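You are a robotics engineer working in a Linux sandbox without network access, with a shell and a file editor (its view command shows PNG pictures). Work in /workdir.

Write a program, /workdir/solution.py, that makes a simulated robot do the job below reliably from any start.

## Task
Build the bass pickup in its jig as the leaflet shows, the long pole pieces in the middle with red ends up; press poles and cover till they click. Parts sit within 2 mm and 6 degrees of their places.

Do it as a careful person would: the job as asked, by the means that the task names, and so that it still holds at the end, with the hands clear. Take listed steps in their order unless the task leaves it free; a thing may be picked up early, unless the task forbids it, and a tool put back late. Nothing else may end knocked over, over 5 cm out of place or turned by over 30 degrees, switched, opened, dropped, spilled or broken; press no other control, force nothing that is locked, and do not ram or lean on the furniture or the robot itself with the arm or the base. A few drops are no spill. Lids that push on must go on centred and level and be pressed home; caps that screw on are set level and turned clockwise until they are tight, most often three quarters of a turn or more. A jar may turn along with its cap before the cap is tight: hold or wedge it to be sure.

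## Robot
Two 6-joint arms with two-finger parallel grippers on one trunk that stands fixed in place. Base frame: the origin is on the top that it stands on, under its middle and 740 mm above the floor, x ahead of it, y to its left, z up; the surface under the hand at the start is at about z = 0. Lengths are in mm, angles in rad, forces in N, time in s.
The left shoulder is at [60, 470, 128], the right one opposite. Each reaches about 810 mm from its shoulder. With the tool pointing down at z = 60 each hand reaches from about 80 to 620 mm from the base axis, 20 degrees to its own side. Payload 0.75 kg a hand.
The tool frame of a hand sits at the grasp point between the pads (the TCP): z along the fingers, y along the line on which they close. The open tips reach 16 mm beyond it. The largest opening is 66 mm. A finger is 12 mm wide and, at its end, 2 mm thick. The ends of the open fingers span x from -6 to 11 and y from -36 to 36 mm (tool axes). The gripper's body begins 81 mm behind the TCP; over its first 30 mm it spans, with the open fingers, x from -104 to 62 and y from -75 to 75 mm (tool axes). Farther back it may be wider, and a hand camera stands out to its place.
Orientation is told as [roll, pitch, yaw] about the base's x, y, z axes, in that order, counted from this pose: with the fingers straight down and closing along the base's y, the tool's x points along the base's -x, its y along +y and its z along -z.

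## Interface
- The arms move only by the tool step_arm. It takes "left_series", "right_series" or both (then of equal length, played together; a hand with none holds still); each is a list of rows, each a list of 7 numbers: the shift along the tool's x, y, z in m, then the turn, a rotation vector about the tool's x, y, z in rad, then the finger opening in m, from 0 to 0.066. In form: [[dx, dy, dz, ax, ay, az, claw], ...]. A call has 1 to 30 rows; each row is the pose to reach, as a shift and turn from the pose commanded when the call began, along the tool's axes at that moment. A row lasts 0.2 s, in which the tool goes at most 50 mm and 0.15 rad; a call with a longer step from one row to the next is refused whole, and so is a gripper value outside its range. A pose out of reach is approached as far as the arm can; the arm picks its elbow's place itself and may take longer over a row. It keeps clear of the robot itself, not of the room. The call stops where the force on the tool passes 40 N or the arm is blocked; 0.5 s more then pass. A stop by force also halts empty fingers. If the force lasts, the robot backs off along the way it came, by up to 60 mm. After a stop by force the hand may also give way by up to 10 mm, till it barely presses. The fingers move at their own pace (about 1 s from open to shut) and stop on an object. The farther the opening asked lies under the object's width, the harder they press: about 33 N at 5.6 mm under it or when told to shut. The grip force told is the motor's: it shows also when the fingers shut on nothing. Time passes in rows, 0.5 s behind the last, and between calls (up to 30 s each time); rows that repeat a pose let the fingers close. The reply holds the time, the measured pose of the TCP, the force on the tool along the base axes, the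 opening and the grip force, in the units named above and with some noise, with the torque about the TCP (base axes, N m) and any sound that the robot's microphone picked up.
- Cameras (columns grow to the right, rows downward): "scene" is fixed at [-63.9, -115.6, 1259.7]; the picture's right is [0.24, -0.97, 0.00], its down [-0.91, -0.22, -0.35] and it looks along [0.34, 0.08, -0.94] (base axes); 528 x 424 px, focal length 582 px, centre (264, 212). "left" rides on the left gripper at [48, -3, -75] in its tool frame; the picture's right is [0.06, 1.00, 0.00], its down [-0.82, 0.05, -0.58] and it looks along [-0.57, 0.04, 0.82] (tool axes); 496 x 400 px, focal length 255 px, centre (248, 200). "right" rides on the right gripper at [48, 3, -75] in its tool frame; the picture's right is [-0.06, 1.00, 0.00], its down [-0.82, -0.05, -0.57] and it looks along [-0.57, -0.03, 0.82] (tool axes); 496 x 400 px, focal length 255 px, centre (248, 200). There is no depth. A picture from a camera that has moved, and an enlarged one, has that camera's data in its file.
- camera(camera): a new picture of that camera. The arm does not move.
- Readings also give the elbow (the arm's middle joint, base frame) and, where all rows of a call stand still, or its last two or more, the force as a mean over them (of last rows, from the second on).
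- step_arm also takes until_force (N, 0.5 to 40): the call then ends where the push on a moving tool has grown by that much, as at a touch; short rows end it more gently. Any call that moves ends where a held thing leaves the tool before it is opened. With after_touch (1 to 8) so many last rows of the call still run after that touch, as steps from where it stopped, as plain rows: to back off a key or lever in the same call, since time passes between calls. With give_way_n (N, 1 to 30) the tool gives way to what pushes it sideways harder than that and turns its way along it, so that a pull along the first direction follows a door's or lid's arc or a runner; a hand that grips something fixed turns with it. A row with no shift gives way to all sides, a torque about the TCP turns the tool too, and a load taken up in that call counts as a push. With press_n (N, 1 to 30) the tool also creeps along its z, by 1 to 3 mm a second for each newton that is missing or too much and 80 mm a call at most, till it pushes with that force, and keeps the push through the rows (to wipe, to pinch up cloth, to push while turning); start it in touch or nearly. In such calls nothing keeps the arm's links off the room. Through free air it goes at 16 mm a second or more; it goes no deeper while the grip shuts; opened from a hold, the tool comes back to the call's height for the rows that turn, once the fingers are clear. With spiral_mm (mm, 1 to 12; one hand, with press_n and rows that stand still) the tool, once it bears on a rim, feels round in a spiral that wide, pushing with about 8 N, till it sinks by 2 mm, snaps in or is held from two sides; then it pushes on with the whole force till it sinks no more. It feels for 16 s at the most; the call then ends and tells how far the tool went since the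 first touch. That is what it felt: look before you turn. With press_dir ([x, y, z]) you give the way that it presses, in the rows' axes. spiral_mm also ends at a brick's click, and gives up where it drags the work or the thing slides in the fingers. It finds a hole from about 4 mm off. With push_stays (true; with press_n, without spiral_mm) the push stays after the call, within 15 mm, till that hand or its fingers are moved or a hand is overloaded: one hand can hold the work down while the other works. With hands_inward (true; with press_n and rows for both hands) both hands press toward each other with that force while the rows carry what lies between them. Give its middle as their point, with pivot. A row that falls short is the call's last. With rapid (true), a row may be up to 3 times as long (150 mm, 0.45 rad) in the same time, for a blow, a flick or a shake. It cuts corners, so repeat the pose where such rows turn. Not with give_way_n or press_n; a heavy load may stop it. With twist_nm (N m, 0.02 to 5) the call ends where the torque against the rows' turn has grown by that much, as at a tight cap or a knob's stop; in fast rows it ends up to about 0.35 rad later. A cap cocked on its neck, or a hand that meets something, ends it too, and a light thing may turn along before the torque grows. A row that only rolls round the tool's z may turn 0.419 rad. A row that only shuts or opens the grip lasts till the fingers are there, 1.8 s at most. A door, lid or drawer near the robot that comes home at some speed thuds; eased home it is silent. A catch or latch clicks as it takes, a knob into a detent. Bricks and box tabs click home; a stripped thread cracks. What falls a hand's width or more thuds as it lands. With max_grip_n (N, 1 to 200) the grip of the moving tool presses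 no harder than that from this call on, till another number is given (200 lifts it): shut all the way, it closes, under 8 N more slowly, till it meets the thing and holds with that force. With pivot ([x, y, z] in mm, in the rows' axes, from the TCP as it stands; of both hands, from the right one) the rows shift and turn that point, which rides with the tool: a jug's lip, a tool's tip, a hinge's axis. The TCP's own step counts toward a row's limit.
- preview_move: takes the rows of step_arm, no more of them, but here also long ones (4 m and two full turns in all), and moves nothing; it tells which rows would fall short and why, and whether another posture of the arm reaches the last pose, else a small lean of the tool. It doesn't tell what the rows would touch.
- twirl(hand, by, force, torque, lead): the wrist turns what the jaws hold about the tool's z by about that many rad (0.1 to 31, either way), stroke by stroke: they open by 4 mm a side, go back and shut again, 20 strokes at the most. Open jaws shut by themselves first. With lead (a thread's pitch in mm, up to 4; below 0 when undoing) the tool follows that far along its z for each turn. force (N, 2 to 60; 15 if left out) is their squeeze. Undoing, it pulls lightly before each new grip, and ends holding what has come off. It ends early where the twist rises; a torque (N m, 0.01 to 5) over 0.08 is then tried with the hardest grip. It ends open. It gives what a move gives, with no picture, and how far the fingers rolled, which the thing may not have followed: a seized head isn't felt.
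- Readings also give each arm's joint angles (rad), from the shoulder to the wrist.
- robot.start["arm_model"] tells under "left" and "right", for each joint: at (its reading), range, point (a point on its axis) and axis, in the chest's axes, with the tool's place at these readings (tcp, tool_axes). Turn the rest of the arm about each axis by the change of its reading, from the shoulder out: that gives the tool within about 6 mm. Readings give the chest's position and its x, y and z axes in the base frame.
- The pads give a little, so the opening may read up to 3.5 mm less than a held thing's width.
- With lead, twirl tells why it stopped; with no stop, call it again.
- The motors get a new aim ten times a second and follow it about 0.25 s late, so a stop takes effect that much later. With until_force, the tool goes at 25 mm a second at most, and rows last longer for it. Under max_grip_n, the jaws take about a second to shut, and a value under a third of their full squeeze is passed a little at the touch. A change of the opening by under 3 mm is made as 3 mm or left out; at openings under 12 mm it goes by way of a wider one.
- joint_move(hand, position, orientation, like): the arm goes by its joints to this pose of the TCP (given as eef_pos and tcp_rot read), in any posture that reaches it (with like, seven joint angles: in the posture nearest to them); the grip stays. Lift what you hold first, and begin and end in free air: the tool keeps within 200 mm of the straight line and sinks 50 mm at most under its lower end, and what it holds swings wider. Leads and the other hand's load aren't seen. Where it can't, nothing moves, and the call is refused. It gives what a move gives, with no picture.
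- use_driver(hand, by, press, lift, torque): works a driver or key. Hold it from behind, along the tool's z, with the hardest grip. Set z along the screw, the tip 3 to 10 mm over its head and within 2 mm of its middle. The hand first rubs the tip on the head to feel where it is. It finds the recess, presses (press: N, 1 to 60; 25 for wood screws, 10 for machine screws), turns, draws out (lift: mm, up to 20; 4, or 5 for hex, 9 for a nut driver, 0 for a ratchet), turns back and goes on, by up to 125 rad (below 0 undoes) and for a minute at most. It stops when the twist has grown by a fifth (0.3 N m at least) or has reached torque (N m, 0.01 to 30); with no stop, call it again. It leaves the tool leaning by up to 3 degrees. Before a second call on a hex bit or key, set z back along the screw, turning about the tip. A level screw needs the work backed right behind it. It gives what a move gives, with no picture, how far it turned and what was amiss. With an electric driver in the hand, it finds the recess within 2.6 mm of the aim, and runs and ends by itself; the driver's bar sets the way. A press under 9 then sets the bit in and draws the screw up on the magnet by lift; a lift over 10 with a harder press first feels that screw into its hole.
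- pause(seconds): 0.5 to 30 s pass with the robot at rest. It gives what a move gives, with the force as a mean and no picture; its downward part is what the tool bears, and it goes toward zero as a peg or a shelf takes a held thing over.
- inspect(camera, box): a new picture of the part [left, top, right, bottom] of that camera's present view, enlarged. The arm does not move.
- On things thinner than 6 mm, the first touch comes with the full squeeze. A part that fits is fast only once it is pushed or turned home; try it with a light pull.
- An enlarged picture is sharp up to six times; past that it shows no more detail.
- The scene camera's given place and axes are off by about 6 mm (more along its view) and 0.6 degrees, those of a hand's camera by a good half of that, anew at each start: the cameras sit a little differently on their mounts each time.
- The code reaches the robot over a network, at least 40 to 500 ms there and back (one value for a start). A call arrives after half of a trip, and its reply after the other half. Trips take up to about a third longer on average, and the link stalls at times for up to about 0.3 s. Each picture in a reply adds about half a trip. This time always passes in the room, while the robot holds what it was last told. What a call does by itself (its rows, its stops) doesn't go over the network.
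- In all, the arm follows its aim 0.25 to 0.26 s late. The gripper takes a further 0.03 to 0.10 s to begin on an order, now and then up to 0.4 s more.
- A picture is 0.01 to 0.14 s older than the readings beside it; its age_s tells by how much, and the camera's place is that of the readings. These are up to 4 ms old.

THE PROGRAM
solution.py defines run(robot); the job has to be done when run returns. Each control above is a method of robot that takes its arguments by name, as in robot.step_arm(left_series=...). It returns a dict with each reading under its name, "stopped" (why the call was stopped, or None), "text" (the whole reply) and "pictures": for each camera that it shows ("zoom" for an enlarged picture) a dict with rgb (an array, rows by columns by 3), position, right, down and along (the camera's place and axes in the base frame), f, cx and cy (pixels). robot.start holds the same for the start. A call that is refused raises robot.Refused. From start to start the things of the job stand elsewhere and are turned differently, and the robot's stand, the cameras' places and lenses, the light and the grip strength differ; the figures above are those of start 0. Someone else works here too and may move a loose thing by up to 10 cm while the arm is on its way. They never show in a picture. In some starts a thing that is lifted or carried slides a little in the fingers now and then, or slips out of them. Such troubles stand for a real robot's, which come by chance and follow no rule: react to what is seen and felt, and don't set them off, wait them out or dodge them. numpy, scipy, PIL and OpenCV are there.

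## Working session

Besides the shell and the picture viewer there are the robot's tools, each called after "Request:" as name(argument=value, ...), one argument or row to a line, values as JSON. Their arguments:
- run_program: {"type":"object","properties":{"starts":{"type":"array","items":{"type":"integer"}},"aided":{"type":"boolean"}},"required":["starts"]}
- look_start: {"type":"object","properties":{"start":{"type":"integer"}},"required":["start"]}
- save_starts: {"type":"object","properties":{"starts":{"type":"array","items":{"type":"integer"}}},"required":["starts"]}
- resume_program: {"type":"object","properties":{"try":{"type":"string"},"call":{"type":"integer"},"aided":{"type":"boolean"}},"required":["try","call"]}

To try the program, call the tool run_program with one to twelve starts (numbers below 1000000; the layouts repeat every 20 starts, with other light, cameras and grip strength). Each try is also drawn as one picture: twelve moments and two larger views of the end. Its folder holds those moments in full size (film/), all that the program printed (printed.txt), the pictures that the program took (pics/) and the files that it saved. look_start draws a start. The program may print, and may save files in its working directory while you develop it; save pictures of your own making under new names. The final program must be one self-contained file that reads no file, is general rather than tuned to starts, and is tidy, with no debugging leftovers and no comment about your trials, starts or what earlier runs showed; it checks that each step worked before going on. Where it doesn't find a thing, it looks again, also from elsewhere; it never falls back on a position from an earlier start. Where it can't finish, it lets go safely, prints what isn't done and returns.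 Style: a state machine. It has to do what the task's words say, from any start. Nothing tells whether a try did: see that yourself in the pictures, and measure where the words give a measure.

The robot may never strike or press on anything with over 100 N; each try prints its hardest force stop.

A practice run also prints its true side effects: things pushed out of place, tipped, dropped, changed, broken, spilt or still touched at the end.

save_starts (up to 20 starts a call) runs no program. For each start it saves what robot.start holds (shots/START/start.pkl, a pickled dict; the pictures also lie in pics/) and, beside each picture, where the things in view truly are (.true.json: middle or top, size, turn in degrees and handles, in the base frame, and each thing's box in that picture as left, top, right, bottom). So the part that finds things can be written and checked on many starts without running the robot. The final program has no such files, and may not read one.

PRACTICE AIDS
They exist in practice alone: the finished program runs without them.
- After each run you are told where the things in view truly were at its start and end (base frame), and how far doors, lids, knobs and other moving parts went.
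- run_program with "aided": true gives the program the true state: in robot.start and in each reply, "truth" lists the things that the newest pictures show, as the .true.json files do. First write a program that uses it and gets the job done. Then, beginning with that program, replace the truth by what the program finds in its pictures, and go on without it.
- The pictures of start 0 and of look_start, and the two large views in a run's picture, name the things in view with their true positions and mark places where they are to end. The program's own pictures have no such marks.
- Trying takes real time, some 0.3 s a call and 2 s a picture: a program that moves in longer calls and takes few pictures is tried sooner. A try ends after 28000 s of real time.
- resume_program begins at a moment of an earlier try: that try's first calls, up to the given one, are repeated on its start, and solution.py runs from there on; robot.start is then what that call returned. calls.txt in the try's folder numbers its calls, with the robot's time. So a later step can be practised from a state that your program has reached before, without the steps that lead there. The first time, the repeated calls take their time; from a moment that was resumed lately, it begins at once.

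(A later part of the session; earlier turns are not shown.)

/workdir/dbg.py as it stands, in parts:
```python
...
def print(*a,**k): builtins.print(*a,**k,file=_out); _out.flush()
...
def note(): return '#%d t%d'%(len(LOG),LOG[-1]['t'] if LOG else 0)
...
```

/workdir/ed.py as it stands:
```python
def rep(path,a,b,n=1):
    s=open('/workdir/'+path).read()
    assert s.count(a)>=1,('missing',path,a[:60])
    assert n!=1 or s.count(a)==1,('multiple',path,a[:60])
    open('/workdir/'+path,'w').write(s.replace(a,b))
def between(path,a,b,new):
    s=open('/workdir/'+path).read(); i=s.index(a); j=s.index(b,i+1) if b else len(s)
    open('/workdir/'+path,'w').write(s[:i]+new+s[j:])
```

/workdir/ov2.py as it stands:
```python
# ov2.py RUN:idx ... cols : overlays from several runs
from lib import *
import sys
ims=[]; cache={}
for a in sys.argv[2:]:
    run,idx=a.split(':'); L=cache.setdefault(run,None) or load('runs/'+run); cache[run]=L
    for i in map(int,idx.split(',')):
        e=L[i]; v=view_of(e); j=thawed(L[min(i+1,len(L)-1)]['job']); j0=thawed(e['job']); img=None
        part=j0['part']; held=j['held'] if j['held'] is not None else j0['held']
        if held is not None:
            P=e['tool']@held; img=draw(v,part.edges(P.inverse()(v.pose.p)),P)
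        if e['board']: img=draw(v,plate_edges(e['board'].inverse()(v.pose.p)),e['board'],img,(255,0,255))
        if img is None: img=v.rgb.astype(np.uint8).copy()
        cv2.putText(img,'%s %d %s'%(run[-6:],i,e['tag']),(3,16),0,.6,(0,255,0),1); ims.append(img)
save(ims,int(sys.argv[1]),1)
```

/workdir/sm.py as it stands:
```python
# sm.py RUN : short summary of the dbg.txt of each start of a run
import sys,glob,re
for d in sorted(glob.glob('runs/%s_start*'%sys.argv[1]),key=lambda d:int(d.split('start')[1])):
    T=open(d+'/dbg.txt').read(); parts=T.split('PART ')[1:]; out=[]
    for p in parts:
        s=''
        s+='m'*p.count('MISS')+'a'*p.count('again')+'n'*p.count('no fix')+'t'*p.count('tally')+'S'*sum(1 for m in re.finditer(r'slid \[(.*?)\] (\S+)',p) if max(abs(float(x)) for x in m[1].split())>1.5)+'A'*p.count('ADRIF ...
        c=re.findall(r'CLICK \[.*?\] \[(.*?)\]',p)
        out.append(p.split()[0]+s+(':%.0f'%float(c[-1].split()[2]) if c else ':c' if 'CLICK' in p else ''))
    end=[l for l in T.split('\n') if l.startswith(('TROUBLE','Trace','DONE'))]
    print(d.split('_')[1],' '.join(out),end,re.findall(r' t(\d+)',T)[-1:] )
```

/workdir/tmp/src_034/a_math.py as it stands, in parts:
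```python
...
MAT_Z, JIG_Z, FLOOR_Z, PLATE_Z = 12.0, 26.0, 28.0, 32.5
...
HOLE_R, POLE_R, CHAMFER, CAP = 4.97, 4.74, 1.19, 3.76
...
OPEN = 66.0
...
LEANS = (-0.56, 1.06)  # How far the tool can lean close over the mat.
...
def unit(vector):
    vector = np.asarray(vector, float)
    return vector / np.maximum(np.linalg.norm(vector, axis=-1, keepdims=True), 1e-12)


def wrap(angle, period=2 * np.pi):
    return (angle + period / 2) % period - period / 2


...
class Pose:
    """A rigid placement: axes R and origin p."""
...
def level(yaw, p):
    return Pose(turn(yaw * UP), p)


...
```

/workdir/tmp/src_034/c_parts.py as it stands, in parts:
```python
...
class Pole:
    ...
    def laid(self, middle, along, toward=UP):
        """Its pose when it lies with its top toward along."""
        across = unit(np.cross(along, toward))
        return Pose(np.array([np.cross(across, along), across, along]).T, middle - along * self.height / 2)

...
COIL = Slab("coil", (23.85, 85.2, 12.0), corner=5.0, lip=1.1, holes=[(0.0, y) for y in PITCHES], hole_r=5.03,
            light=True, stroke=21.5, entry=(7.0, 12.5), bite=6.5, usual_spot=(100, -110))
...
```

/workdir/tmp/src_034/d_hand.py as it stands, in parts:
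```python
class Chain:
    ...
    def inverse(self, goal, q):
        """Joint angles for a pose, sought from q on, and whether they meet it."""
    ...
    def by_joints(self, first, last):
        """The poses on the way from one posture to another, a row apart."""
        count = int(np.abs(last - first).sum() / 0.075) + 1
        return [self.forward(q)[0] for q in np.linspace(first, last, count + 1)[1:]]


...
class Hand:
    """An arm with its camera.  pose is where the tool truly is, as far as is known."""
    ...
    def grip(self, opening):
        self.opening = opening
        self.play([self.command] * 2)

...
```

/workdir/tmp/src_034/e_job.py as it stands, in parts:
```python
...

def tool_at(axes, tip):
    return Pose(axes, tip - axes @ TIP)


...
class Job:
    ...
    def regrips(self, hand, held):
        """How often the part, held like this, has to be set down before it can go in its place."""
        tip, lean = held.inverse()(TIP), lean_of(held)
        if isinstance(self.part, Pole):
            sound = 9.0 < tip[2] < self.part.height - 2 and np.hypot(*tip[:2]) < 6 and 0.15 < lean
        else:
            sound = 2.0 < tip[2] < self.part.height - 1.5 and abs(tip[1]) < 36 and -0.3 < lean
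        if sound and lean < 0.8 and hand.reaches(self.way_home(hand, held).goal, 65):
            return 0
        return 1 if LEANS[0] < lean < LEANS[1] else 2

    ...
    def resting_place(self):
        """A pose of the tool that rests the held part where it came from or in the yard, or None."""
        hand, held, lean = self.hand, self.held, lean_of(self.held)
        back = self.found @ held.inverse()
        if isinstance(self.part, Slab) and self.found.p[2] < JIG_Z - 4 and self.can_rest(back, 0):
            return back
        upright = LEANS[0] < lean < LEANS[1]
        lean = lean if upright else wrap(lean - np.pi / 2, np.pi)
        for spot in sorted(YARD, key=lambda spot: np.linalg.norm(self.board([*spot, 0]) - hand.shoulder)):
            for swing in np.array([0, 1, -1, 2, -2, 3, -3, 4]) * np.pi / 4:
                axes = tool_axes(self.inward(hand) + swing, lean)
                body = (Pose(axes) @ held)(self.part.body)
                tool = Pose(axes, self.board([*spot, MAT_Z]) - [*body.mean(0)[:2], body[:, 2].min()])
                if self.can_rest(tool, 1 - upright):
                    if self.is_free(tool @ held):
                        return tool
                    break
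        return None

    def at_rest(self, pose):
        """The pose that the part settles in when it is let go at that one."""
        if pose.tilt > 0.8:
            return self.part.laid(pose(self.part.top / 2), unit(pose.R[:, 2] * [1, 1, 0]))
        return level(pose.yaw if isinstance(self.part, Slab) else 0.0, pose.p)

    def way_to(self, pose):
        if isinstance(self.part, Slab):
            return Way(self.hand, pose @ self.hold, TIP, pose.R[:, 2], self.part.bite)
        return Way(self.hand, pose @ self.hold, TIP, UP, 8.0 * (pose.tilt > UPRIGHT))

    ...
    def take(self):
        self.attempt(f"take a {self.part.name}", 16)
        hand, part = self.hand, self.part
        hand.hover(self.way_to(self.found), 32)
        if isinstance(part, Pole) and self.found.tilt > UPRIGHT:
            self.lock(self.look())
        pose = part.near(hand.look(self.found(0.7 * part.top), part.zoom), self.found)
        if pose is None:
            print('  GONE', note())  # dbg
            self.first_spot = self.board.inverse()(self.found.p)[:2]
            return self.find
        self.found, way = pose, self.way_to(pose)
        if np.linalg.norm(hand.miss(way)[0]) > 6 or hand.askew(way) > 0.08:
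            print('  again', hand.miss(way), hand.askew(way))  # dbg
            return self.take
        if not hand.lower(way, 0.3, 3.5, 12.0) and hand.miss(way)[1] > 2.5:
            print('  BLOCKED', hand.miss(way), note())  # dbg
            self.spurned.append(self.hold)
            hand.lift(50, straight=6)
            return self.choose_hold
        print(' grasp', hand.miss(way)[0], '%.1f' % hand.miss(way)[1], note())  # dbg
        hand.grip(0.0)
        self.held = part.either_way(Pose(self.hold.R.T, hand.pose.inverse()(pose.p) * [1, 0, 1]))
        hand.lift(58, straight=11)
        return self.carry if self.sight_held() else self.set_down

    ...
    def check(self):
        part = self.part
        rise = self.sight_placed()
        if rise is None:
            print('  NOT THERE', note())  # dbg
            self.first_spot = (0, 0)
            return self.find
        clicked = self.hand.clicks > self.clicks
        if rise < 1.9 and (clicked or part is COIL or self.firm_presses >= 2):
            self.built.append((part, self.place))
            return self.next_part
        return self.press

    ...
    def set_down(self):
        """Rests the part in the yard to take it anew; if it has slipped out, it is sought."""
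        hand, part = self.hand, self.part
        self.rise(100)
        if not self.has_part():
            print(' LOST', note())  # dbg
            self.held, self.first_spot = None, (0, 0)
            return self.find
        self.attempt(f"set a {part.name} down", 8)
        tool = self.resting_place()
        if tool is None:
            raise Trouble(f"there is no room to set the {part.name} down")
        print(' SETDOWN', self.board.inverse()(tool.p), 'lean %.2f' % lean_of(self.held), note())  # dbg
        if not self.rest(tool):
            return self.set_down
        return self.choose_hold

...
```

```bash
cd /workdir && python3 - <<'E'
from ed import *
f='src/e_job.py'
rep(f,'''def tool_at(axes, tip):''','''def can_stand(lean):
    """Whether a thing held at that lean can be set down so nearly upright that it stays up."""
    return LEANS[0] - 0.12 < lean < LEANS[1] + 0.12


def tool_at(axes, tip):''')
rep(f,"        return 1 if LEANS[0] < lean < LEANS[1] else 2","        return 1 if can_stand(lean) else 2")
rep(f,'''        upright = LEANS[0] < lean < LEANS[1]
        lean = lean if upright else wrap(lean - np.pi / 2, np.pi)
''','''        upright = can_stand(lean)
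        lean = np.clip(lean if upright else wrap(lean - np.pi / 2, np.pi), *LEANS)
''')
between(f,'    def at_rest(','    def way_to(','''    def at_rest(self, pose):
        """The pose that the part settles in when it is let go at that one."""
        if isinstance(self.part, Slab):
            return level(pose.yaw, pose.p)
        if pose.tilt < 0.8:
            return Pose(p=[*pose.p[:2], MAT_Z])
        return self.part.laid(np.r_[pose(self.part.top / 2)[:2], MAT_Z + POLE_R], unit(pose.R[:, 2] * [1, 1, 0]))

''')
rep(f,'''        hand.grip(0.0)
''','''        hand.grip(0.0)
        self.clicks, self.firm_presses = hand.clicks, 0
''')
rep(f,'''            self.held, self.first_spot = None, (0, 0)
            return self.find
''','''            self.held, hand.opening = None, OPEN
            return self.check
''')
rep(f,'''        """Rests the part in the yard to take it anew; if it has slipped out, it is sought."""''','''        """Rests the part to take it anew.  If it has slipped out, it may have fallen into its place."""''')
rep(f,'''            self.built.append((part, self.place))
''','''            if not clicked and part is not COIL:
                print(f"A {part.name} is down and was pressed firmly, but no click was heard.")
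            self.built.append((part, self.place))
''')
f='src/d_hand.py'
rep(f,'.sum() / 0.075) + 1','.sum() / 0.065) + 1')
E
cat > dbgdrop.py <<'E'
# development only: opens the fingers behind the program's back, to try its recovery
import zlib
DROPS={}
_p2=Hand.play
def _pd(self,path):
    job=JOB[0]; k=len(job.built)
    if not DROPS:
        rng=np.random.default_rng(zlib.crc32(job.left.lens['rgb'].tobytes()))
        for n in PARTS(rng): DROPS[int(n)]=rng.choice(WHEN)
        print('DROPS',DROPS)
    if k in DROPS and DROPS[k] and job.held is not None and self is job.hand and self.gap>4:
        w=DROPS[k]; foot=job.board.inverse()((self.pose@job.held).p)-job.place; above=foot[2]-job.part.stroke; near=np.hypot(*foot[:2])
        if w=='way' and TAG[0]=='carry' and len(path)>3:
            _p2(self,path[:len(path)//2]); path=path[len(path)//2:]; go=True
        else: go=(w=='high' and near<25 and above<50) or (w=='low' and near<8 and above<14) or (w=='at' and near<4 and above<2) or (w=='lift' and TAG[0]=='take' and (self.pose@job.held).p[2]>job.found.p[2]+25)
        if go:
            DROPS[k]=None; print(' DROP',w,foot,note())
            self.opening=min(self.gap+9,OPEN); _p2(self,[self.command]*2); self.opening=0.0; _p2(self,[self.command]*2)
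    return _p2(self,path)
Hand.play=_pd
E
cat > dbgd1.py <<'E'
PARTS=lambda rng:[8,9,10]
WHEN=['way','high','low','at','high','low']
E
./build.sh dbg.py dbgdrop.py dbgd1.py dbgrun.py
```

```text
(no output)
```

Request:
run_program(
  starts=[22,23,24,26,31,35],
)

```text
start 22: the program ran to its end; ended at 956 s after 1132 calls; force stops 0; side effects: none; picture: runs/035_start22/film.png
truly, at the start (base frame, mm): pickup coil middle [426.0, -265.0, 18.0], turned 57.0 degrees; pickup coil middle [522.0, -209.0, 6.0], turned 91.0 degrees; short pole piece middle [380.0, 165.0, 23.0], turned -90.0 degrees; long pole piece middle [425.0, 165.0, 25.0], turned -90.0 degrees; long pole piece middle [335.0, 165.0, 25.0], turned -90.0 degrees; short pole piece middle [380.0, 81.0, 23.0], turned -90.0 degrees; short pole piece middle [425.0, 81.0, 23.0], turned -90.0 degrees; long pole piece middle [380.0, 123.0, 25.0], turned -90.0 degrees; long pole piece middle [425.0, 123.0, 25.0], turned -90.0 degrees; short pole piece middle [335.0, 123.0, 23.0], turned -90.0 degrees; pickup cover middle [227.0, -237.0, 22.0], turned 59.0 degrees; pickup baseplate middle [345.0, -50.0, 29.0], turned -90.0 degrees; pickup project board middle [365.0, -50.0, 16.0], turned -90.0 degrees; pickup leaflet middle [640.0, -35.0, 133.0], turned -90.0 degrees; tour t-shirt middle [364.0, 436.0, 35.0], its own corners (two of the hem, then the upper outer ends) [[388.0, 376.0, 1.0], [341.0, 427.0, 1.0], [375.0, 542.0, 1.0], [403.0, 460.0, 1.0]], the middle of its top edge [386.0, 452.0, 77.0], 17% lying open
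truly, at the end (base frame, mm): pickup coil middle [338.0, -48.0, 39.0], turned 90.0 degrees; pickup coil middle [363.0, -48.0, 39.0], turned 90.0 degrees; short pole piece middle [363.0, -77.0, 39.0], turned -88.0 degrees; long pole piece middle [338.0, -39.0, 41.0], turned -90.0 degrees; long pole piece middle [363.0, -39.0, 41.0], turned -89.0 degrees; short pole piece middle [363.0, -20.0, 39.0], turned -89.0 degrees; short pole piece middle [338.0, -20.0, 39.0], turned -89.0 degrees; long pole piece middle [363.0, -58.0, 41.0], turned -90.0 degrees; long pole piece middle [338.0, -58.0, 41.0], turned -90.0 degrees; short pole piece middle [338.0, -77.0, 39.0], turned -90.0 degrees; pickup cover middle [351.0, -48.0, 38.0], turned 90.0 degrees; tour t-shirt middle [364.0, 436.0, 35.0], its own corners (two of the hem, then the upper outer ends) [[388.0, 376.0, 1.0], [341.0, 427.0, 1.0], [375.0, 542.0, 1.0], [403.0, 460.0, 1.0]], the middle of its top edge [386.0, 452.0, 77.0], 17% lying open; orange patch plug middle [292.0, -489.0, 7.0], turned 172.0 degrees; orange patch plug middle [328.0, -489.0, 7.0], turned 11.0 degrees; pickup baseplate middle [351.0, -48.0, 29.0], turned -90.0 degrees; orange patch lead middle [310.0, -600.0, 3.0]

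start 23: the program ran to its end; ended at 947 s after 1073 calls; force stops 0; side effects: none; picture: runs/035_start23/film.png
truly, at the start (base frame, mm): pickup coil middle [424.0, -179.0, 18.0], turned -121.0 degrees; pickup coil middle [429.0, -33.0, 18.0], turned 65.0 degrees; short pole piece middle [380.0, 165.0, 23.0], turned -90.0 degrees; long pole piece middle [425.0, 165.0, 25.0], turned -90.0 degrees; long pole piece middle [335.0, 165.0, 25.0], turned -90.0 degrees; short pole piece middle [380.0, 81.0, 23.0], turned -90.0 degrees; short pole piece middle [425.0, 81.0, 23.0], turned -90.0 degrees; long pole piece middle [380.0, 123.0, 25.0], turned -90.0 degrees; long pole piece middle [425.0, 123.0, 25.0], turned -90.0 degrees; short pole piece middle [335.0, 123.0, 23.0], turned -90.0 degrees; pickup cover middle [214.0, -196.0, 20.0], turned -143.0 degrees; pickup baseplate middle [345.0, -50.0, 29.0], turned -90.0 degrees; pickup project board middle [365.0, -50.0, 16.0], turned -90.0 degrees; pickup leaflet middle [625.0, -38.0, 133.0], turned -88.0 degrees; tour t-shirt middle [364.0, 436.0, 35.0], its own corners (two of the hem, then the upper outer ends) [[388.0, 376.0, 1.0], [341.0, 427.0, 1.0], [375.0, 542.0, 1.0], [403.0, 460.0, 1.0]], the middle of its top edge [386.0, 452.0, 77.0], 17% lying open
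truly, at the end (base frame, mm): pickup coil middle [332.0, -50.0, 39.0], turned -90.0 degrees; pickup coil middle [357.0, -49.0, 39.0], turned 90.0 degrees; pickup cover middle [355.0, -36.0, 52.0], turned -91.0 degrees; tour t-shirt middle [364.0, 436.0, 35.0], its own corners (two of the hem, then the upper outer ends) [[388.0, 376.0, 1.0], [341.0, 427.0, 1.0], [375.0, 542.0, 1.0], [403.0, 460.0, 1.0]], the middle of its top edge [386.0, 452.0, 77.0], 17% lying open; orange patch plug middle [292.0, -489.0, 7.0], turned 172.0 degrees; red patch plug middle [253.0, -489.0, 7.0], turned 8.0 degrees; orange patch plug middle [328.0, -489.0, 7.0], turned 11.0 degrees; orange patch lead middle [310.0, -600.0, 3.0]; pickup baseplate middle [345.0, -50.0, 29.0], turned -90.0 degrees; pickup project board middle [365.0, -50.0, 16.0], turned -90.0 degrees

start 24: the program ran to its end; ended at 1014 s after 1148 calls; force stops 0; side effects: none; picture: runs/035_start24/film.png
truly, at the start (base frame, mm): pickup coil middle [442.0, -180.0, 18.0], turned -105.0 degrees; pickup coil middle [449.0, -29.0, 18.0], turned 97.0 degrees; short pole piece middle [380.0, 165.0, 23.0], turned -90.0 degrees; long pole piece middle [425.0, 165.0, 25.0], turned -90.0 degrees; long pole piece middle [335.0, 165.0, 25.0], turned -90.0 degrees; short pole piece middle [380.0, 81.0, 23.0], turned -90.0 degrees; short pole piece middle [425.0, 81.0, 23.0], turned -90.0 degrees; long pole piece middle [380.0, 123.0, 25.0], turned -90.0 degrees; long pole piece middle [425.0, 123.0, 25.0], turned -90.0 degrees; short pole piece middle [335.0, 123.0, 23.0], turned -90.0 degrees; pickup cover middle [222.0, -201.0, 21.0], turned -150.0 degrees; pickup baseplate middle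 [345.0, -50.0, 29.0], turned -90.0 degrees; pickup project board middle [365.0, -50.0, 16.0], turned -90.0 degrees; pickup leaflet middle [631.0, -51.0, 133.0], turned -87.0 degrees; tour t-shirt middle [364.0, 436.0, 35.0], its own corners (two of the hem, then the upper outer ends) [[388.0, 376.0, 1.0], [341.0, 427.0, 1.0], [375.0, 542.0, 1.0], [403.0, 460.0, 1.0]], the middle of its top edge [386.0, 452.0, 77.0], 17% lying open
truly, at the end (base frame, mm): pickup coil middle [358.0, -49.0, 39.0], turned 90.0 degrees; pickup coil middle [336.0, -49.0, 56.0], turned 90.0 degrees; long pole piece middle [332.0, -40.0, 41.0], turned -87.0 degrees; long pole piece middle [357.0, -40.0, 41.0], turned -89.0 degrees; short pole piece middle [357.0, -21.0, 39.0], turned -90.0 degrees; long pole piece middle [357.0, -59.0, 41.0], turned -90.0 degrees; long pole piece middle [332.0, -59.0, 41.0], turned -90.0 degrees; short pole piece middle [332.0, -78.0, 39.0], turned -83.0 degrees; pickup cover middle [221.0, -201.0, 21.0], turned -150.0 degrees; tour t-shirt middle [364.0, 436.0, 35.0], its own corners (two of the hem, then the upper outer ends) [[388.0, 376.0, 1.0], [341.0, 427.0, 1.0], [375.0, 542.0, 1.0], [403.0, 460.0, 1.0]], the middle of its top edge [386.0, 452.0, 77.0], 17% lying open; orange patch plug middle [292.0, -489.0, 7.0], turned 172.0 degrees; orange patch plug middle [328.0, -489.0, 7.0], turned 11.0 degrees; red patch plug middle [253.0, -489.0, 7.0], turned 8.0 degrees; red patch plug middle [217.0, -489.0, 7.0], turned 155.0 degrees; orange patch lead middle [310.0, -600.0, 3.0]; red patch lead middle [235.0, -600.0, 3.0]

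start 26: the program ran to its end; ended at 1037 s after 1164 calls; force stops 0; side effects: none; picture: runs/035_start26/film.png
truly, at the start (base frame, mm): pickup coil middle [450.0, -73.0, 18.0], turned -48.0 degrees; pickup coil middle [441.0, -209.0, 18.0], turned -10.0 degrees; short pole piece middle [380.0, 165.0, 23.0], turned -90.0 degrees; long pole piece middle [425.0, 165.0, 25.0], turned -90.0 degrees; long pole piece middle [335.0, 165.0, 25.0], turned -90.0 degrees; short pole piece middle [380.0, 81.0, 23.0], turned -90.0 degrees; short pole piece middle [425.0, 81.0, 23.0], turned -90.0 degrees; long pole piece middle [380.0, 123.0, 25.0], turned -90.0 degrees; long pole piece middle [425.0, 123.0, 25.0], turned -90.0 degrees; short pole piece middle [335.0, 123.0, 23.0], turned -90.0 degrees; pickup cover middle [211.0, -236.0, 19.0], turned -77.0 degrees; pickup baseplate middle [345.0, -50.0, 29.0], turned -90.0 degrees; pickup project board middle [365.0, -50.0, 16.0], turned -90.0 degrees; tour t-shirt middle [364.0, 436.0, 35.0], its own corners (two of the hem, then the upper outer ends) [[388.0, 376.0, 1.0], [341.0, 427.0, 1.0], [375.0, 542.0, 1.0], [403.0, 460.0, 1.0]], the middle of its top edge [386.0, 452.0, 77.0], 17% lying open; pickup leaflet middle [627.0, 38.0, 133.0], turned -89.0 degrees; orange patch plug middle [292.0, -489.0, 7.0], turned 172.0 degrees
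truly, at the end (base frame, mm): pickup coil middle [358.0, -50.0, 39.0], turned -90.0 degrees; pickup coil middle [332.0, -50.0, 39.0], turned 90.0 degrees; pickup cover middle [354.0, -39.0, 52.0], turned -88.0 degrees; tour t-shirt middle [364.0, 436.0, 35.0], its own corners (two of the hem, then the upper outer ends) [[388.0, 376.0, 1.0], [341.0, 427.0, 1.0], [375.0, 542.0, 1.0], [403.0, 460.0, 1.0]], the middle of its top edge [386.0, 452.0, 77.0], 17% lying open; orange patch plug middle [292.0, -489.0, 7.0], turned 172.0 degrees; red patch plug middle [253.0, -489.0, 7.0], turned 8.0 degrees; orange patch plug middle [328.0, -489.0, 7.0], turned 11.0 degrees; red patch plug middle [217.0, -489.0, 7.0], turned 155.0 degrees; pickup baseplate middle [345.0, -49.0, 29.0], turned -90.0 degrees; orange patch lead middle [310.0, -600.0, 3.0]; red patch lead middle [235.0, -600.0, 3.0]; pickup project board middle [365.0, -50.0, 16.0], turned -90.0 degrees

start 31: the program ran to its end; ended at 1165 s after 1210 calls; force stops 0; side effects: none; picture: runs/035_start31/film.png
truly, at the start (base frame, mm): pickup coil middle [386.0, -209.0, 18.0], turned -78.0 degrees; pickup coil middle [443.0, -30.0, 18.0], turned 90.0 degrees; short pole piece middle [380.0, 165.0, 23.0], turned -90.0 degrees; long pole piece middle [425.0, 165.0, 25.0], turned -90.0 degrees; long pole piece middle [335.0, 165.0, 25.0], turned -90.0 degrees; short pole piece middle [380.0, 81.0, 23.0], turned -90.0 degrees; short pole piece middle [425.0, 81.0, 23.0], turned -90.0 degrees; long pole piece middle [380.0, 123.0, 25.0], turned -90.0 degrees; long pole piece middle [425.0, 123.0, 25.0], turned -90.0 degrees; short pole piece middle [335.0, 123.0, 23.0], turned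 -90.0 degrees; pickup cover middle [237.0, -278.0, 22.0], turned -21.0 degrees; pickup baseplate middle [345.0, -50.0, 29.0], turned -90.0 degrees; pickup project board middle [365.0, -50.0, 16.0], turned -90.0 degrees; pickup leaflet middle [629.0, 65.0, 133.0], turned -91.0 degrees; tour t-shirt middle [364.0, 436.0, 35.0], its own corners (two of the hem, then the upper outer ends) [[388.0, 376.0, 1.0], [341.0, 427.0, 1.0], [375.0, 542.0, 1.0], [403.0, 460.0, 1.0]], the middle of its top edge [386.0, 452.0, 77.0], 17% lying open
truly, at the end (base frame, mm): pickup coil middle [357.0, -49.0, 39.0], turned -89.0 degrees; pickup coil middle [341.0, -17.0, 55.0], turned 85.0 degrees; long pole piece middle [332.0, -40.0, 41.0], turned -90.0 degrees; short pole piece middle [332.0, -21.0, 39.0], turned -91.0 degrees; long pole piece middle [332.0, -59.0, 41.0], turned 102.0 degrees; short pole piece middle [332.0, -78.0, 39.0], turned -90.0 degrees; pickup cover middle [237.0, -278.0, 22.0], turned -21.0 degrees; tour t-shirt middle [364.0, 436.0, 35.0], its own corners (two of the hem, then the upper outer ends) [[388.0, 376.0, 1.0], [341.0, 427.0, 1.0], [375.0, 542.0, 1.0], [403.0, 460.0, 1.0]], the middle of its top edge [386.0, 452.0, 77.0], 17% lying open; orange patch plug middle [328.0, -489.0, 7.0], turned 11.0 degrees; orange patch plug middle [292.0, -489.0, 7.0], turned 172.0 degrees; red patch plug middle [253.0, -489.0, 7.0], turned 8.0 degrees; red patch plug middle [217.0, -489.0, 7.0], turned 155.0 degrees; pickup baseplate middle [344.0, -50.0, 29.0], turned -90.0 degrees; orange patch lead middle [310.0, -600.0, 3.0]; red patch lead middle [235.0, -600.0, 3.0]; pickup project board middle [365.0, -50.0, 16.0], turned -90.0 degrees

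start 35: the program ran to its end; ended at 1119 s after 1422 calls; force stops 0; side effects: none; picture: runs/035_start35/film.png
truly, at the start (base frame, mm): pickup coil middle [494.0, -122.0, 18.0], turned 81.0 degrees; pickup coil middle [378.0, -215.0, 18.0], turned -95.0 degrees; short pole piece middle [380.0, 165.0, 23.0], turned -90.0 degrees; long pole piece middle [425.0, 165.0, 25.0], turned -90.0 degrees; long pole piece middle [335.0, 165.0, 25.0], turned -90.0 degrees; short pole piece middle [380.0, 81.0, 23.0], turned -90.0 degrees; short pole piece middle [425.0, 81.0, 23.0], turned -90.0 degrees; long pole piece middle [380.0, 123.0, 25.0], turned -90.0 degrees; long pole piece middle [425.0, 123.0, 25.0], turned -90.0 degrees; short pole piece middle [335.0, 123.0, 23.0], turned -90.0 degrees; pickup cover middle [272.0, -193.0, 22.0], turned 13.0 degrees; pickup baseplate middle [345.0, -50.0, 29.0], turned -90.0 degrees; pickup project board middle [365.0, -50.0, 16.0], turned -90.0 degrees; tour t-shirt middle [364.0, 436.0, 35.0], its own corners (two of the hem, then the upper outer ends) [[388.0, 376.0, 1.0], [341.0, 427.0, 1.0], [375.0, 542.0, 1.0], [403.0, 460.0, 1.0]], the middle of its top edge [386.0, 452.0, 77.0], 17% lying open; pickup leaflet middle [638.0, -81.0, 133.0], turned -91.0 degrees
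truly, at the end (base frame, mm): pickup coil middle [266.0, -148.0, 31.0], turned 89.0 degrees; pickup coil middle [345.0, -24.0, 44.0], turned -89.0 degrees; short pole piece middle [357.0, -78.0, 39.0], turned -70.0 degrees; long pole piece middle [332.0, -40.0, 41.0], turned -89.0 degrees; long pole piece middle [357.0, -40.0, 41.0], turned -89.0 degrees; short pole piece middle [357.0, -21.0, 39.0], turned -89.0 degrees; short pole piece middle [332.0, -21.0, 39.0], turned -89.0 degrees; long pole piece middle [357.0, -59.0, 41.0], turned -90.0 degrees; long pole piece middle [332.0, -59.0, 41.0], turned -90.0 degrees; short pole piece middle [332.0, -78.0, 39.0], turned -84.0 degrees; pickup cover middle [272.0, -195.0, 22.0], turned 13.0 degrees; tour t-shirt middle [364.0, 436.0, 35.0], its own corners (two of the hem, then the upper outer ends) [[388.0, 376.0, 1.0], [341.0, 427.0, 1.0], [375.0, 542.0, 1.0], [403.0, 460.0, 1.0]], the middle of its top edge [386.0, 452.0, 77.0], 17% lying open; red patch plug middle [253.0, -489.0, 7.0], turned 8.0 degrees; orange patch plug middle [292.0, -489.0, 7.0], turned 172.0 degrees; red patch plug middle [217.0, -489.0, 7.0], turned 155.0 degrees; orange patch plug middle [328.0, -489.0, 7.0], turned 11.0 degrees
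```

```bash
cd /workdir; python3 sm.py 035 | sed 's/ttt*/T/g;s/nnn*/N/g'; for s in 22 23 24 26 31 35; do echo "== $s"; awk '/PART 8 /,0' runs/035_start$s/dbg.txt | grep -E "PART|DROP|LOST|NOT THERE|placed|hold|GONE|BLOCK|MISS|SETDOWN|CLICK|silent|TROUBLE|RELOC|grasp" | sed 's/.*\(grasp\|CLICK\|silent\)/ \1/' | cut -c1-110 | head -34; done
```

```text
start22 0:4 1:13 2:6 3:10 4mmT:3 5:3 6:11 7:6 8TL 9L 10mnL:20 ['DONE #187 t951'] ['951']
start23 0:5 1:10 2:10 3:4 4T:4 5t:16 6:8 7:8 8L 9TL 10NTL ["TROUBLE no cover is in sight ['find'] #207 t942"] ['942']
start24 0:12 1:10 2:7 3:12 4T:8 5:19 6:8 7:9 8TL 9NTAL ["TROUBLE no coil is in sight ['find'] #257 t1011"] ['1011']
start26 0:11 1:9 2:10 3:7 4:9 5:5 6:9 7:6 8TL 9TL 10NTL ["TROUBLE no cover is in sight ['find'] #218 t1033"] ['1033']
start31 0:7 1ntSD:13 2m:7 3:10 4:7 5T:10 6:8 7:11 8mL 9NTL ["TROUBLE no coil is in sight ['find'] #251 t1162"] ['1162']
start35 0:11 1:12 2:8 3:12 4:11 5:4 6:8 7:13 8mmmmmmmmmmmmmmTSSLD ["TROUBLE too many tries to put a coil in ['insert'] #213 t1092"] ['1100']
== 22
PART 8 coil #144 t708
 hold right lean -0.00 [0.  0.  8.5] 3.0 at [ 177.22 -158.47   -0.73] tilt 1.7 #146 t715
 grasp [ 0.7  -0.66  0.  ] 0.2 #147 t723
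 DROP way [ 168.39 -156.75   19.66] #148 t741
 LOST #149 t750
  NOT THERE #153 t752
 hold right lean -0.00 [0.  0.  5.5] 5.0 at [107.92 -80.13  12.54] tilt 0.4 #155 t757
 grasp [-0.09 -0.25  0.  ] -0.2 #156 t766
 placed [-0.44  0.29  0.05] tilt 0.0 #165 t822
PART 9 coil #165 t822
 hold right lean -0.00 [0.  0.  5.5] 5.0 at [  80.98 -214.99   11.67] tilt 0.7 #167 t826
 grasp [ 0.18 -0.54  0.  ] -0.5 #168 t837
 DROP low [-0.19  3.56 33.75] #171 t860
 LOST #172 t865
 placed [ 0.34  0.3  -0.43] tilt 1.0 #174 t865
PART 10 cover #174 t865
 hold right lean -0.00 [0. 0. 8.] 5.0 at [-117.85 -187.11   11.94] tilt 0.2 #176 t871
 grasp [-0.11 -0.96  0.  ] -1.5 #177 t880
 aim [-0.12  0.01] 2.2 askew 0.006 -1.0/0  DROP at [-0.66 -0.28 17.54] #182 t905
 MISS #182 t905
 LOST #182 t905
 placed [-0.4   0.02  1.38] tilt 0.4 #184 t932
 CLICK [0.69 0.04] [ 2.   2.8 19.6] #185 t938
 placed [-0.2   0.13  0.27] tilt 0.2 #187 t951
== 23
PART 8 coil #130 t629
 hold right lean 0.15 [0.  0.  5.5] 5.0 at [84.43 16.92 11.05] tilt 1.2 #132 t636
 grasp [ 0.33 -1.45  0.  ] 1.0 #133 t643
 DROP low [ 0.47  3.25 35.45] #136 t668
 LOST #137 t681
 placed [-0.58 -0.    0.02] tilt 0.2 #139 t681
PART 9 coil #139 t681
 hold right lean -0.00 [0.  0.  5.5] 5.0 at [  79.03 -128.75   11.69] tilt 1.8 #141 t686
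 grasp [-0.33  0.15  0.  ] 0.6 #142 t695
 DROP high [-0.76  9.58 59.47] #143 t710
 LOST #144 t720
  NOT THERE #148 t722
 hold right lean -0.00 [0.  0.  5.5] 5.0 at [-81.59  13.95  11.94] tilt 0.2 #150 t726
 grasp [-0.13 -0.43  0.  ] 0.6 #151 t735
 placed [-0.14  0.16 -2.35] tilt 2.1 #158 t786
PART 10 cover #158 t786
 hold right lean -0.00 [0. 0. 8.] 5.0 at [-129.25 -145.98   10.67] tilt 10.2 #160 t790
 grasp [-0.31  0.39  0.  ] -0.1 #161 t799
 DROP high [ 0.89 11.05 64.8 ] #162 t813
 LOST #163 t822
  NOT THERE #167 t825
TROUBLE no cover is in sight ['find'] #207 t942
== 24
PART 8 coil #127 t683
 hold right lean -0.00 [0.  0.  5.5] 5.0 at [  96.92 -129.8    11.55] tilt 2.9 #129 t690
 grasp [-0.21  0.04  0.  ] 0.3 #130 t700
 DROP way [  86.05 -131.17   36.05] #131 t716
 LOST #132 t726
  NOT THERE #136 t728
 hold right lean 0.30 [0.  0.  5.5] 5.0 at [103.62  20.69  12.39] tilt 0.7 #138 t732
  GONE #139 t740
 hold right lean -0.00 [  0.  -19.    5.5] 3.0 at [ 63.17 -58.39  11.64] tilt 1.9 #141 t746
 grasp [1.16 0.14 0.  ] 0.1 #142 t755
 placed [-0.24 -0.02  1.01] tilt 0.3 #149 t815
PART 9 coil #149 t815
 hold right lean 0.15 [0.  0.  5.5] 5.0 at [134.88 -20.01  12.48] tilt 1.0 #151 t819
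 grasp [-0.32  0.18  0.  ] 0.6 #152 t828
 DROP low [ 0.13  2.5  33.4 ] #155 t854
 LOST #156 t863
  NOT THERE #160 t865
TROUBLE no coil is in sight ['find'] #257 t1011
== 26
PART 8 coil #127 t647
 hold right lean -0.00 [0.  0.  5.5] 5.0 at [  94.41 -157.66   17.79] tilt 3.7 #129 t655
 grasp [ 0.25 -0.29  0.  ] 0.9 #130 t663
 DROP way [  82.35 -160.59   36.85] #131 t680
 [heard: thud right_series]  LOST #132 t690
  NOT THERE #136 t692
 hold right lean -0.00 [0.  0.  5.5] 5.0 at [105.19 -23.09  12.02] tilt 0.9 #138 t696
 grasp [ 0.64 -0.2   0.  ] 0.6 #139 t705
 placed [-0.53  0.1   0.48] tilt 0.4 #146 t760
PART 9 coil #146 t760
 hold right lean -0.00 [0.  0.  5.5] 5.0 at [  84.07 -106.92   13.64] tilt 0.9 #152 t768
 grasp [0.08 0.5  0.  ] -0.1 #153 t778
 DROP high [ 0.45  9.08 55.08] #154 t797
 LOST #155 t805
  NOT THERE #159 t807
 hold right lean -0.00 [ 0.  19.   5.5] 3.0 at [-63.84   9.22  12.6 ] tilt 0.7 #161 t812
 grasp [ 0.27 -0.69  0.  ] 0.5 #162 t821
 placed [-0.06  0.1  -1.26] tilt 2.0 #169 t873
PART 10 cover #169 t873
 hold right lean -0.00 [0. 0. 8.] 5.0 at [-132.47 -186.53    9.04] tilt 13.0 #171 t877
 grasp [-0.2  -0.37  0.  ] -0.8 #172 t888
 DROP high [ 1.41 10.83 62.45] #173 t903
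 LOST #174 t912
  NOT THERE #178 t915
TROUBLE no cover is in sight ['find'] #218 t1033
== 31
PART 8 coil #150 t880
 hold right lean -0.00 [0.  0.  5.5] 5.0 at [  41.26 -158.44   13.76] tilt 0.6 #152 t888
 grasp [ 0.54 -0.2   0.  ] 0.3 #153 t900
 aim [ 0.29 -0.08] 2.2 askew 0.016 -0.9/1  DROP at [-0.21 -0.1  22.39] #158 t928
 MISS #158 t928
 LOST #158 t928
 placed [-0.44 -0.   -0.18] tilt 1.2 #160 t959
PART 9 coil #160 t959
 hold right lean 0.15 [0.  0.  8.5] 5.0 at [99.15 21.5   7.26] tilt 0.9 #162 t964
 grasp [-0.28 -0.28  0.  ] -0.1 #163 t971
 DROP high [-1.43 10.6  67.25] #164 t994
 LOST #165 t1009
  NOT THERE #169 t1011
TROUBLE no coil is in sight ['find'] #251 t1162
== 35
PART 8 coil #125 t627
 hold right lean -0.00 [0.  0.  5.5] 5.0 at [  33.14 -164.45   13.65] tilt 0.7 #127 t634
 grasp [-0.01 -0.57  0.  ] 0.3 #128 t645
 DROP high [ 0.9  10.05 64.28] #129 t659
 LOST #130 t667
  NOT THERE #134 t669
 hold right lean -0.00 [0.  0.  5.5] 5.0 at [148.7  -72.07  11.88] tilt 0.4 #136 t674
 grasp [-0.73 -0.73  0.  ] -3.2 #137 t683
 MISS #142 t712
 SETDOWN [148.72 -70.38  30.16] lean 0.00 #143 t728
 hold right lean -0.00 [0.  0.  5.5] 5.0 at [148.45 -72.02  11.87] tilt 0.0 #144 t734
 grasp [ 0.43 -0.17  0.  ] -0.1 #145 t769
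 MISS #150 t799
 MISS #155 t824
 MISS #160 t849
 MISS #165 t875
 MISS #170 t898
 MISS #175 t921
 MISS #180 t946
 MISS #185 t974
 MISS #190 t997
 MISS #195 t1016
 MISS #200 t1038
 MISS #205 t1059
 MISS #210 t1078
TROUBLE too many tries to put a coil in ['insert'] #213 t1092
```

```bash
cd /workdir && python3 ov2.py 4 035_start23:163,167,168,169 035_start24:156,160,161,162 035_start31:165,169,170,171 035_start35:130,134,138,140
```

```text
(no output)
```

View /workdir/tmp/m.png

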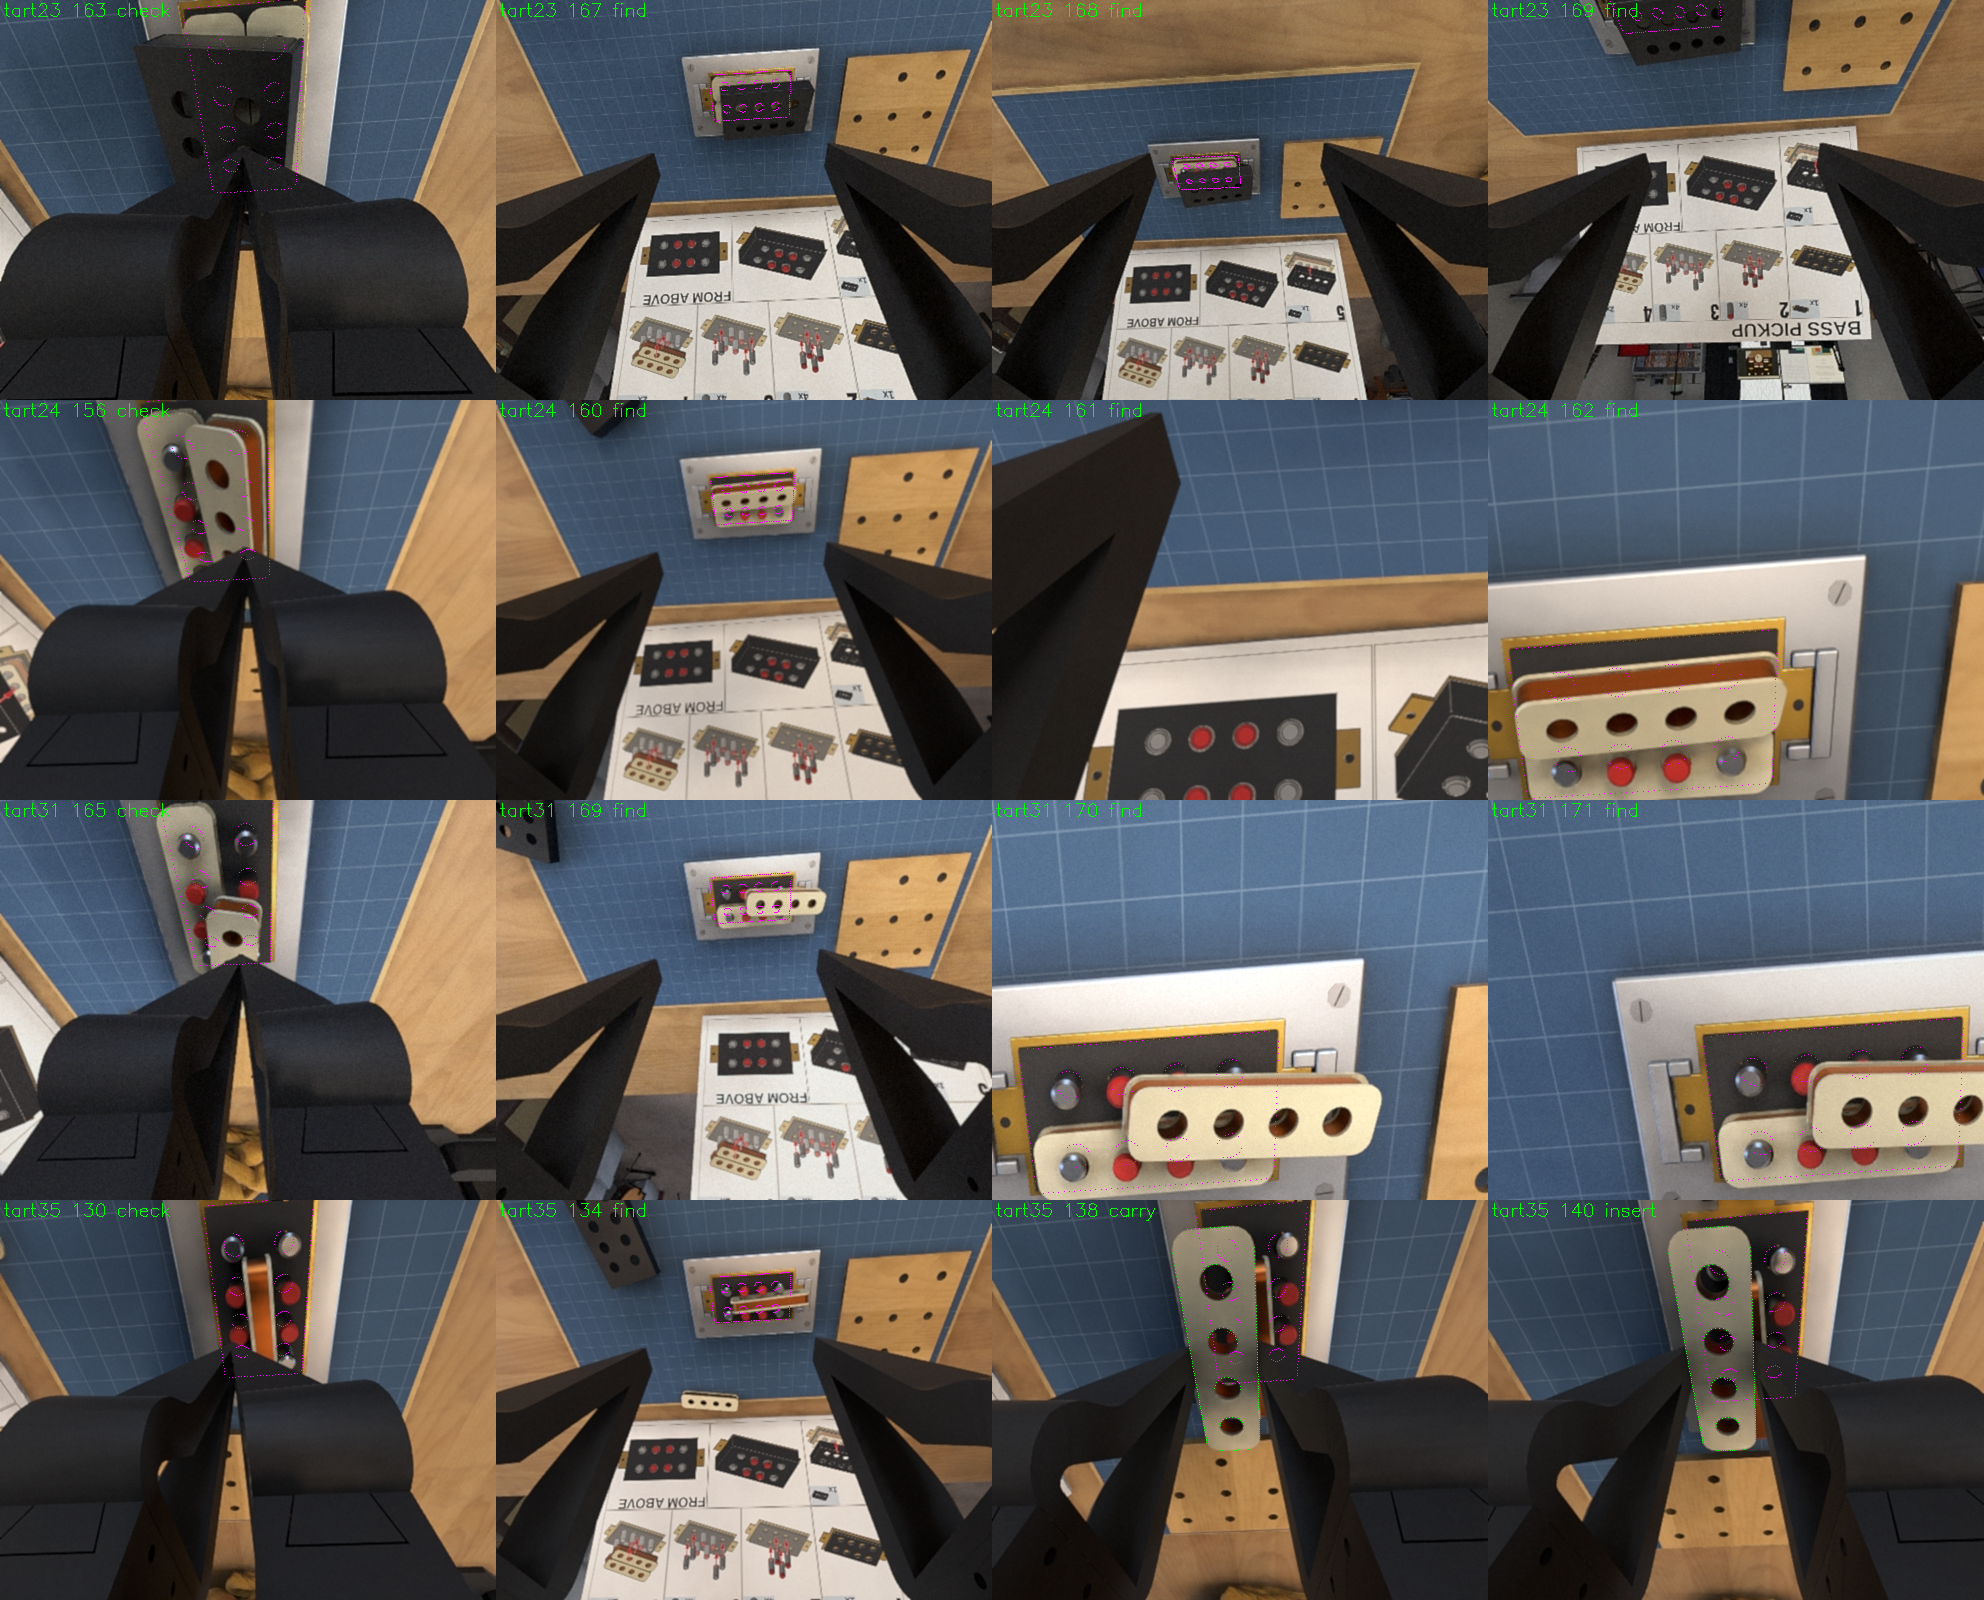

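```bash
cd /workdir && cat t17.py t18.py | head -60; awk '/PART 1 /,/PART 2 /' runs/035_start31/dbg.txt | cut -c1-150; grep -A3 "PART 9" runs/033_start9/dbg.txt | grep hold
```

```text
# collect slab pictures from runs -> tmp/slabs.pkl
from lib import *
import os
out=[]
for d in sorted(glob.glob('runs/0[23]*_start*')):
    if not os.path.exists(d+'/log.pkl'): continue
    R=pickle.load(open(d+'/log.pkl','rb'))
    for i,e in enumerate(R):
        j=e.get('job')
        if not j or j.get('part') not in('__part__COIL','__part__COVER'): continue
        if e['tag'] not in('take','carry','insert','find'): continue
        e=dict(e); e['name']='%s:%d'%(d[5:],i); e['next']=R[min(i+1,len(R)-1)]['job']; out.append(e)
pickle.dump(out,open('tmp/slabs.pkl','wb'))
import collections; print(collections.Counter((e['name'][:3],e['job']['part'][8:]) for e in out)); print(out[0]['job'].keys())
L=load('tmp/slabs.pkl'); C=[e for e in L if e['job']['part'].endswith('COVER') and e['tag']!='find']
save([e['rgb'][:300,60:440] for e in C[::max(1,len(C)//15)][:15]],5,1)
from lib import *
import lib,time,io,contextlib,sys
L=load('tmp/slabs.pkl'); rng=np.random.default_rng(0); stats={}
def q(f,*a):
    with contextlib.redirect_stdout(io.StringIO()) as o: r=f(*a)
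    return r,o.getvalue().replace('\n',';').replace('slab tally','')
for e in L[::int(sys.argv[1])]:
    j=thawed(e['job']); part=j['part']; v=view_of(e)
    if e['tag']=='find' or e['name'][:3]=='025': continue
    if j['held'] is not None and e['f']<300:
        P=e['tool']@j['held']; kind='hand'; f=lambda G:part.in_hand(v,G,e['tool'].R[:,1])
        pert=lambda R:R@about(part.top,[rng.uniform(-.18,.18),0,0]).shifted([0,rng.uniform(-7,7),rng.uniform(-3,3)])
    elif j['held'] is None and e['tag']=='take':
        P=j['found']; kind='near'; f=lambda G:part.near(v,G)
        pert=lambda R:(R@about(part.top,rng.uniform(-1,1,3)*[.06,.05,.07])).shifted(rng.uniform(-1,1,3)*[11,11,5])
    else: continue
    t=time.time(); R,o=q(f,P); t=time.time()-t; S=stats.setdefault((part.name,kind),[0,0,0,0,0]); S[0]+=1; S[4]=max(S[4],round(t,1))
    if R is None: S[1]+=1; print('FAIL',e['name'],part.name,kind,o[:150]); continue
    for k in range(3):
        G=pert(R); Q,o=q(f,G)
        if Q is None: S[2]+=1; print(' miss',e['name'],part.name,kind,o[:100])
        elif np.abs(Q(part.body)-R(part.body)).max()>(1.0 if kind=='hand' else 2.0): S[3]+=1; print(' off',e['name'],part.name,kind,np.abs(Q(part.body)-R(part.body)).max(0),o[:100])
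print(stats)
PART 1 long pole #26 t110
 hold left lean 0.46 [ 0.   0.  13.5] 8.0 at [ 79.89 173.07  11.98] tilt 0.0 #28 t113
0.4/4  grasp [-0.39  0.02  0.  ] -0.4 #29 t125
 hover [-0.84  1.25  0.  ] 20.8 askew 0.017 #32 t150
 aim [0.55 0.5 ] 2.3 askew 0.010 -1.4/1 1.1/0 1.1/-0 1.0/-1 0.8/-0 0.4/-1 -0.0/0 -0.5/2 -0.1/4 1.0/7 1.0/8 1.0/7 1.6/8 2.0/9 2.8/8 3.0/10 IN 3.0 [0.93
  top (array([1.1 , 3.38, 2.21]), 12.6)
  NOT THERE #39 t183
 hold left lean 1.03 [-0.93 -0.   13.  ] 8.0 at [-13.23 -13.05  37.24] tilt 90.0 #41 t185
0.6/6  grasp [-0.81 -0.35  0.  ] -0.6 #43 t198
  held tally 4 [[20, 22], [0, 0], [7, 37], [8, 16], [14, 34]] #44 t224
  slid [-1.31 -0.09  2.13] -1.1 #44 t224
 SETDOWN [-79.96 212.71  35.25] lean 1.01 #45 t230
 fix left [-3.03  0.31 -2.99] #46 t241
-1.5/5 1.0/7 1.0/9  rest -1.0 [-2.8  4.1  8.6] #46 t241
 hold left lean 0.46 [ 0.   0.  13.5] 8.0 at [-80.69 200.14  12.  ] tilt 0.0 #46 t241
 grasp [ 0.42 -0.69  0.  ] 0.7 #47 t265
 no fix [[30, 73], [15, 67], [52, 111], [45, 101]] #49 t289
 fix left [ 0.92 -0.76  4.89] #49 t289
 hover [ 0.28 -0.36  0.  ] 30.4 askew 0.009 #50 t289
 aim [-0.62 -0.17] 2.9 askew 0.008 -2.4/3 -1.0/3 0.4/2 0.5/2 0.3/3 1.1/3 1.3/4 1.8/4 3.8/4 IN 3.8 [-0.21 -0.23] [ 4.2 -6.6  3.5] #52 t295
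  top (array([-0.12,  0.18,  0.44]), 1.3)
 placed [-0.17  0.67  1.3 ] tilt 0.4 #55 t316
-1.0/1(0.5,0.8) -0.5/6(0.1,0.5) -0.3/6(0.1,0.9) -0.3/8(-0.5,1.7) -0.1/12(-0.5,1.4)  [heard: snap left_series] 1.1/13(-0.0,1.3) CLICK [-0.04  1.29] [-1
 placed [-0.05  0.45  0.21] tilt 0.4 #58 t337
PART 2 long pole #58 t337
 hold left lean 0.30 [0.  0.  8.5] 5.0 at [79.46 43.21  8.57] tilt 1.2 #162 t1211
```

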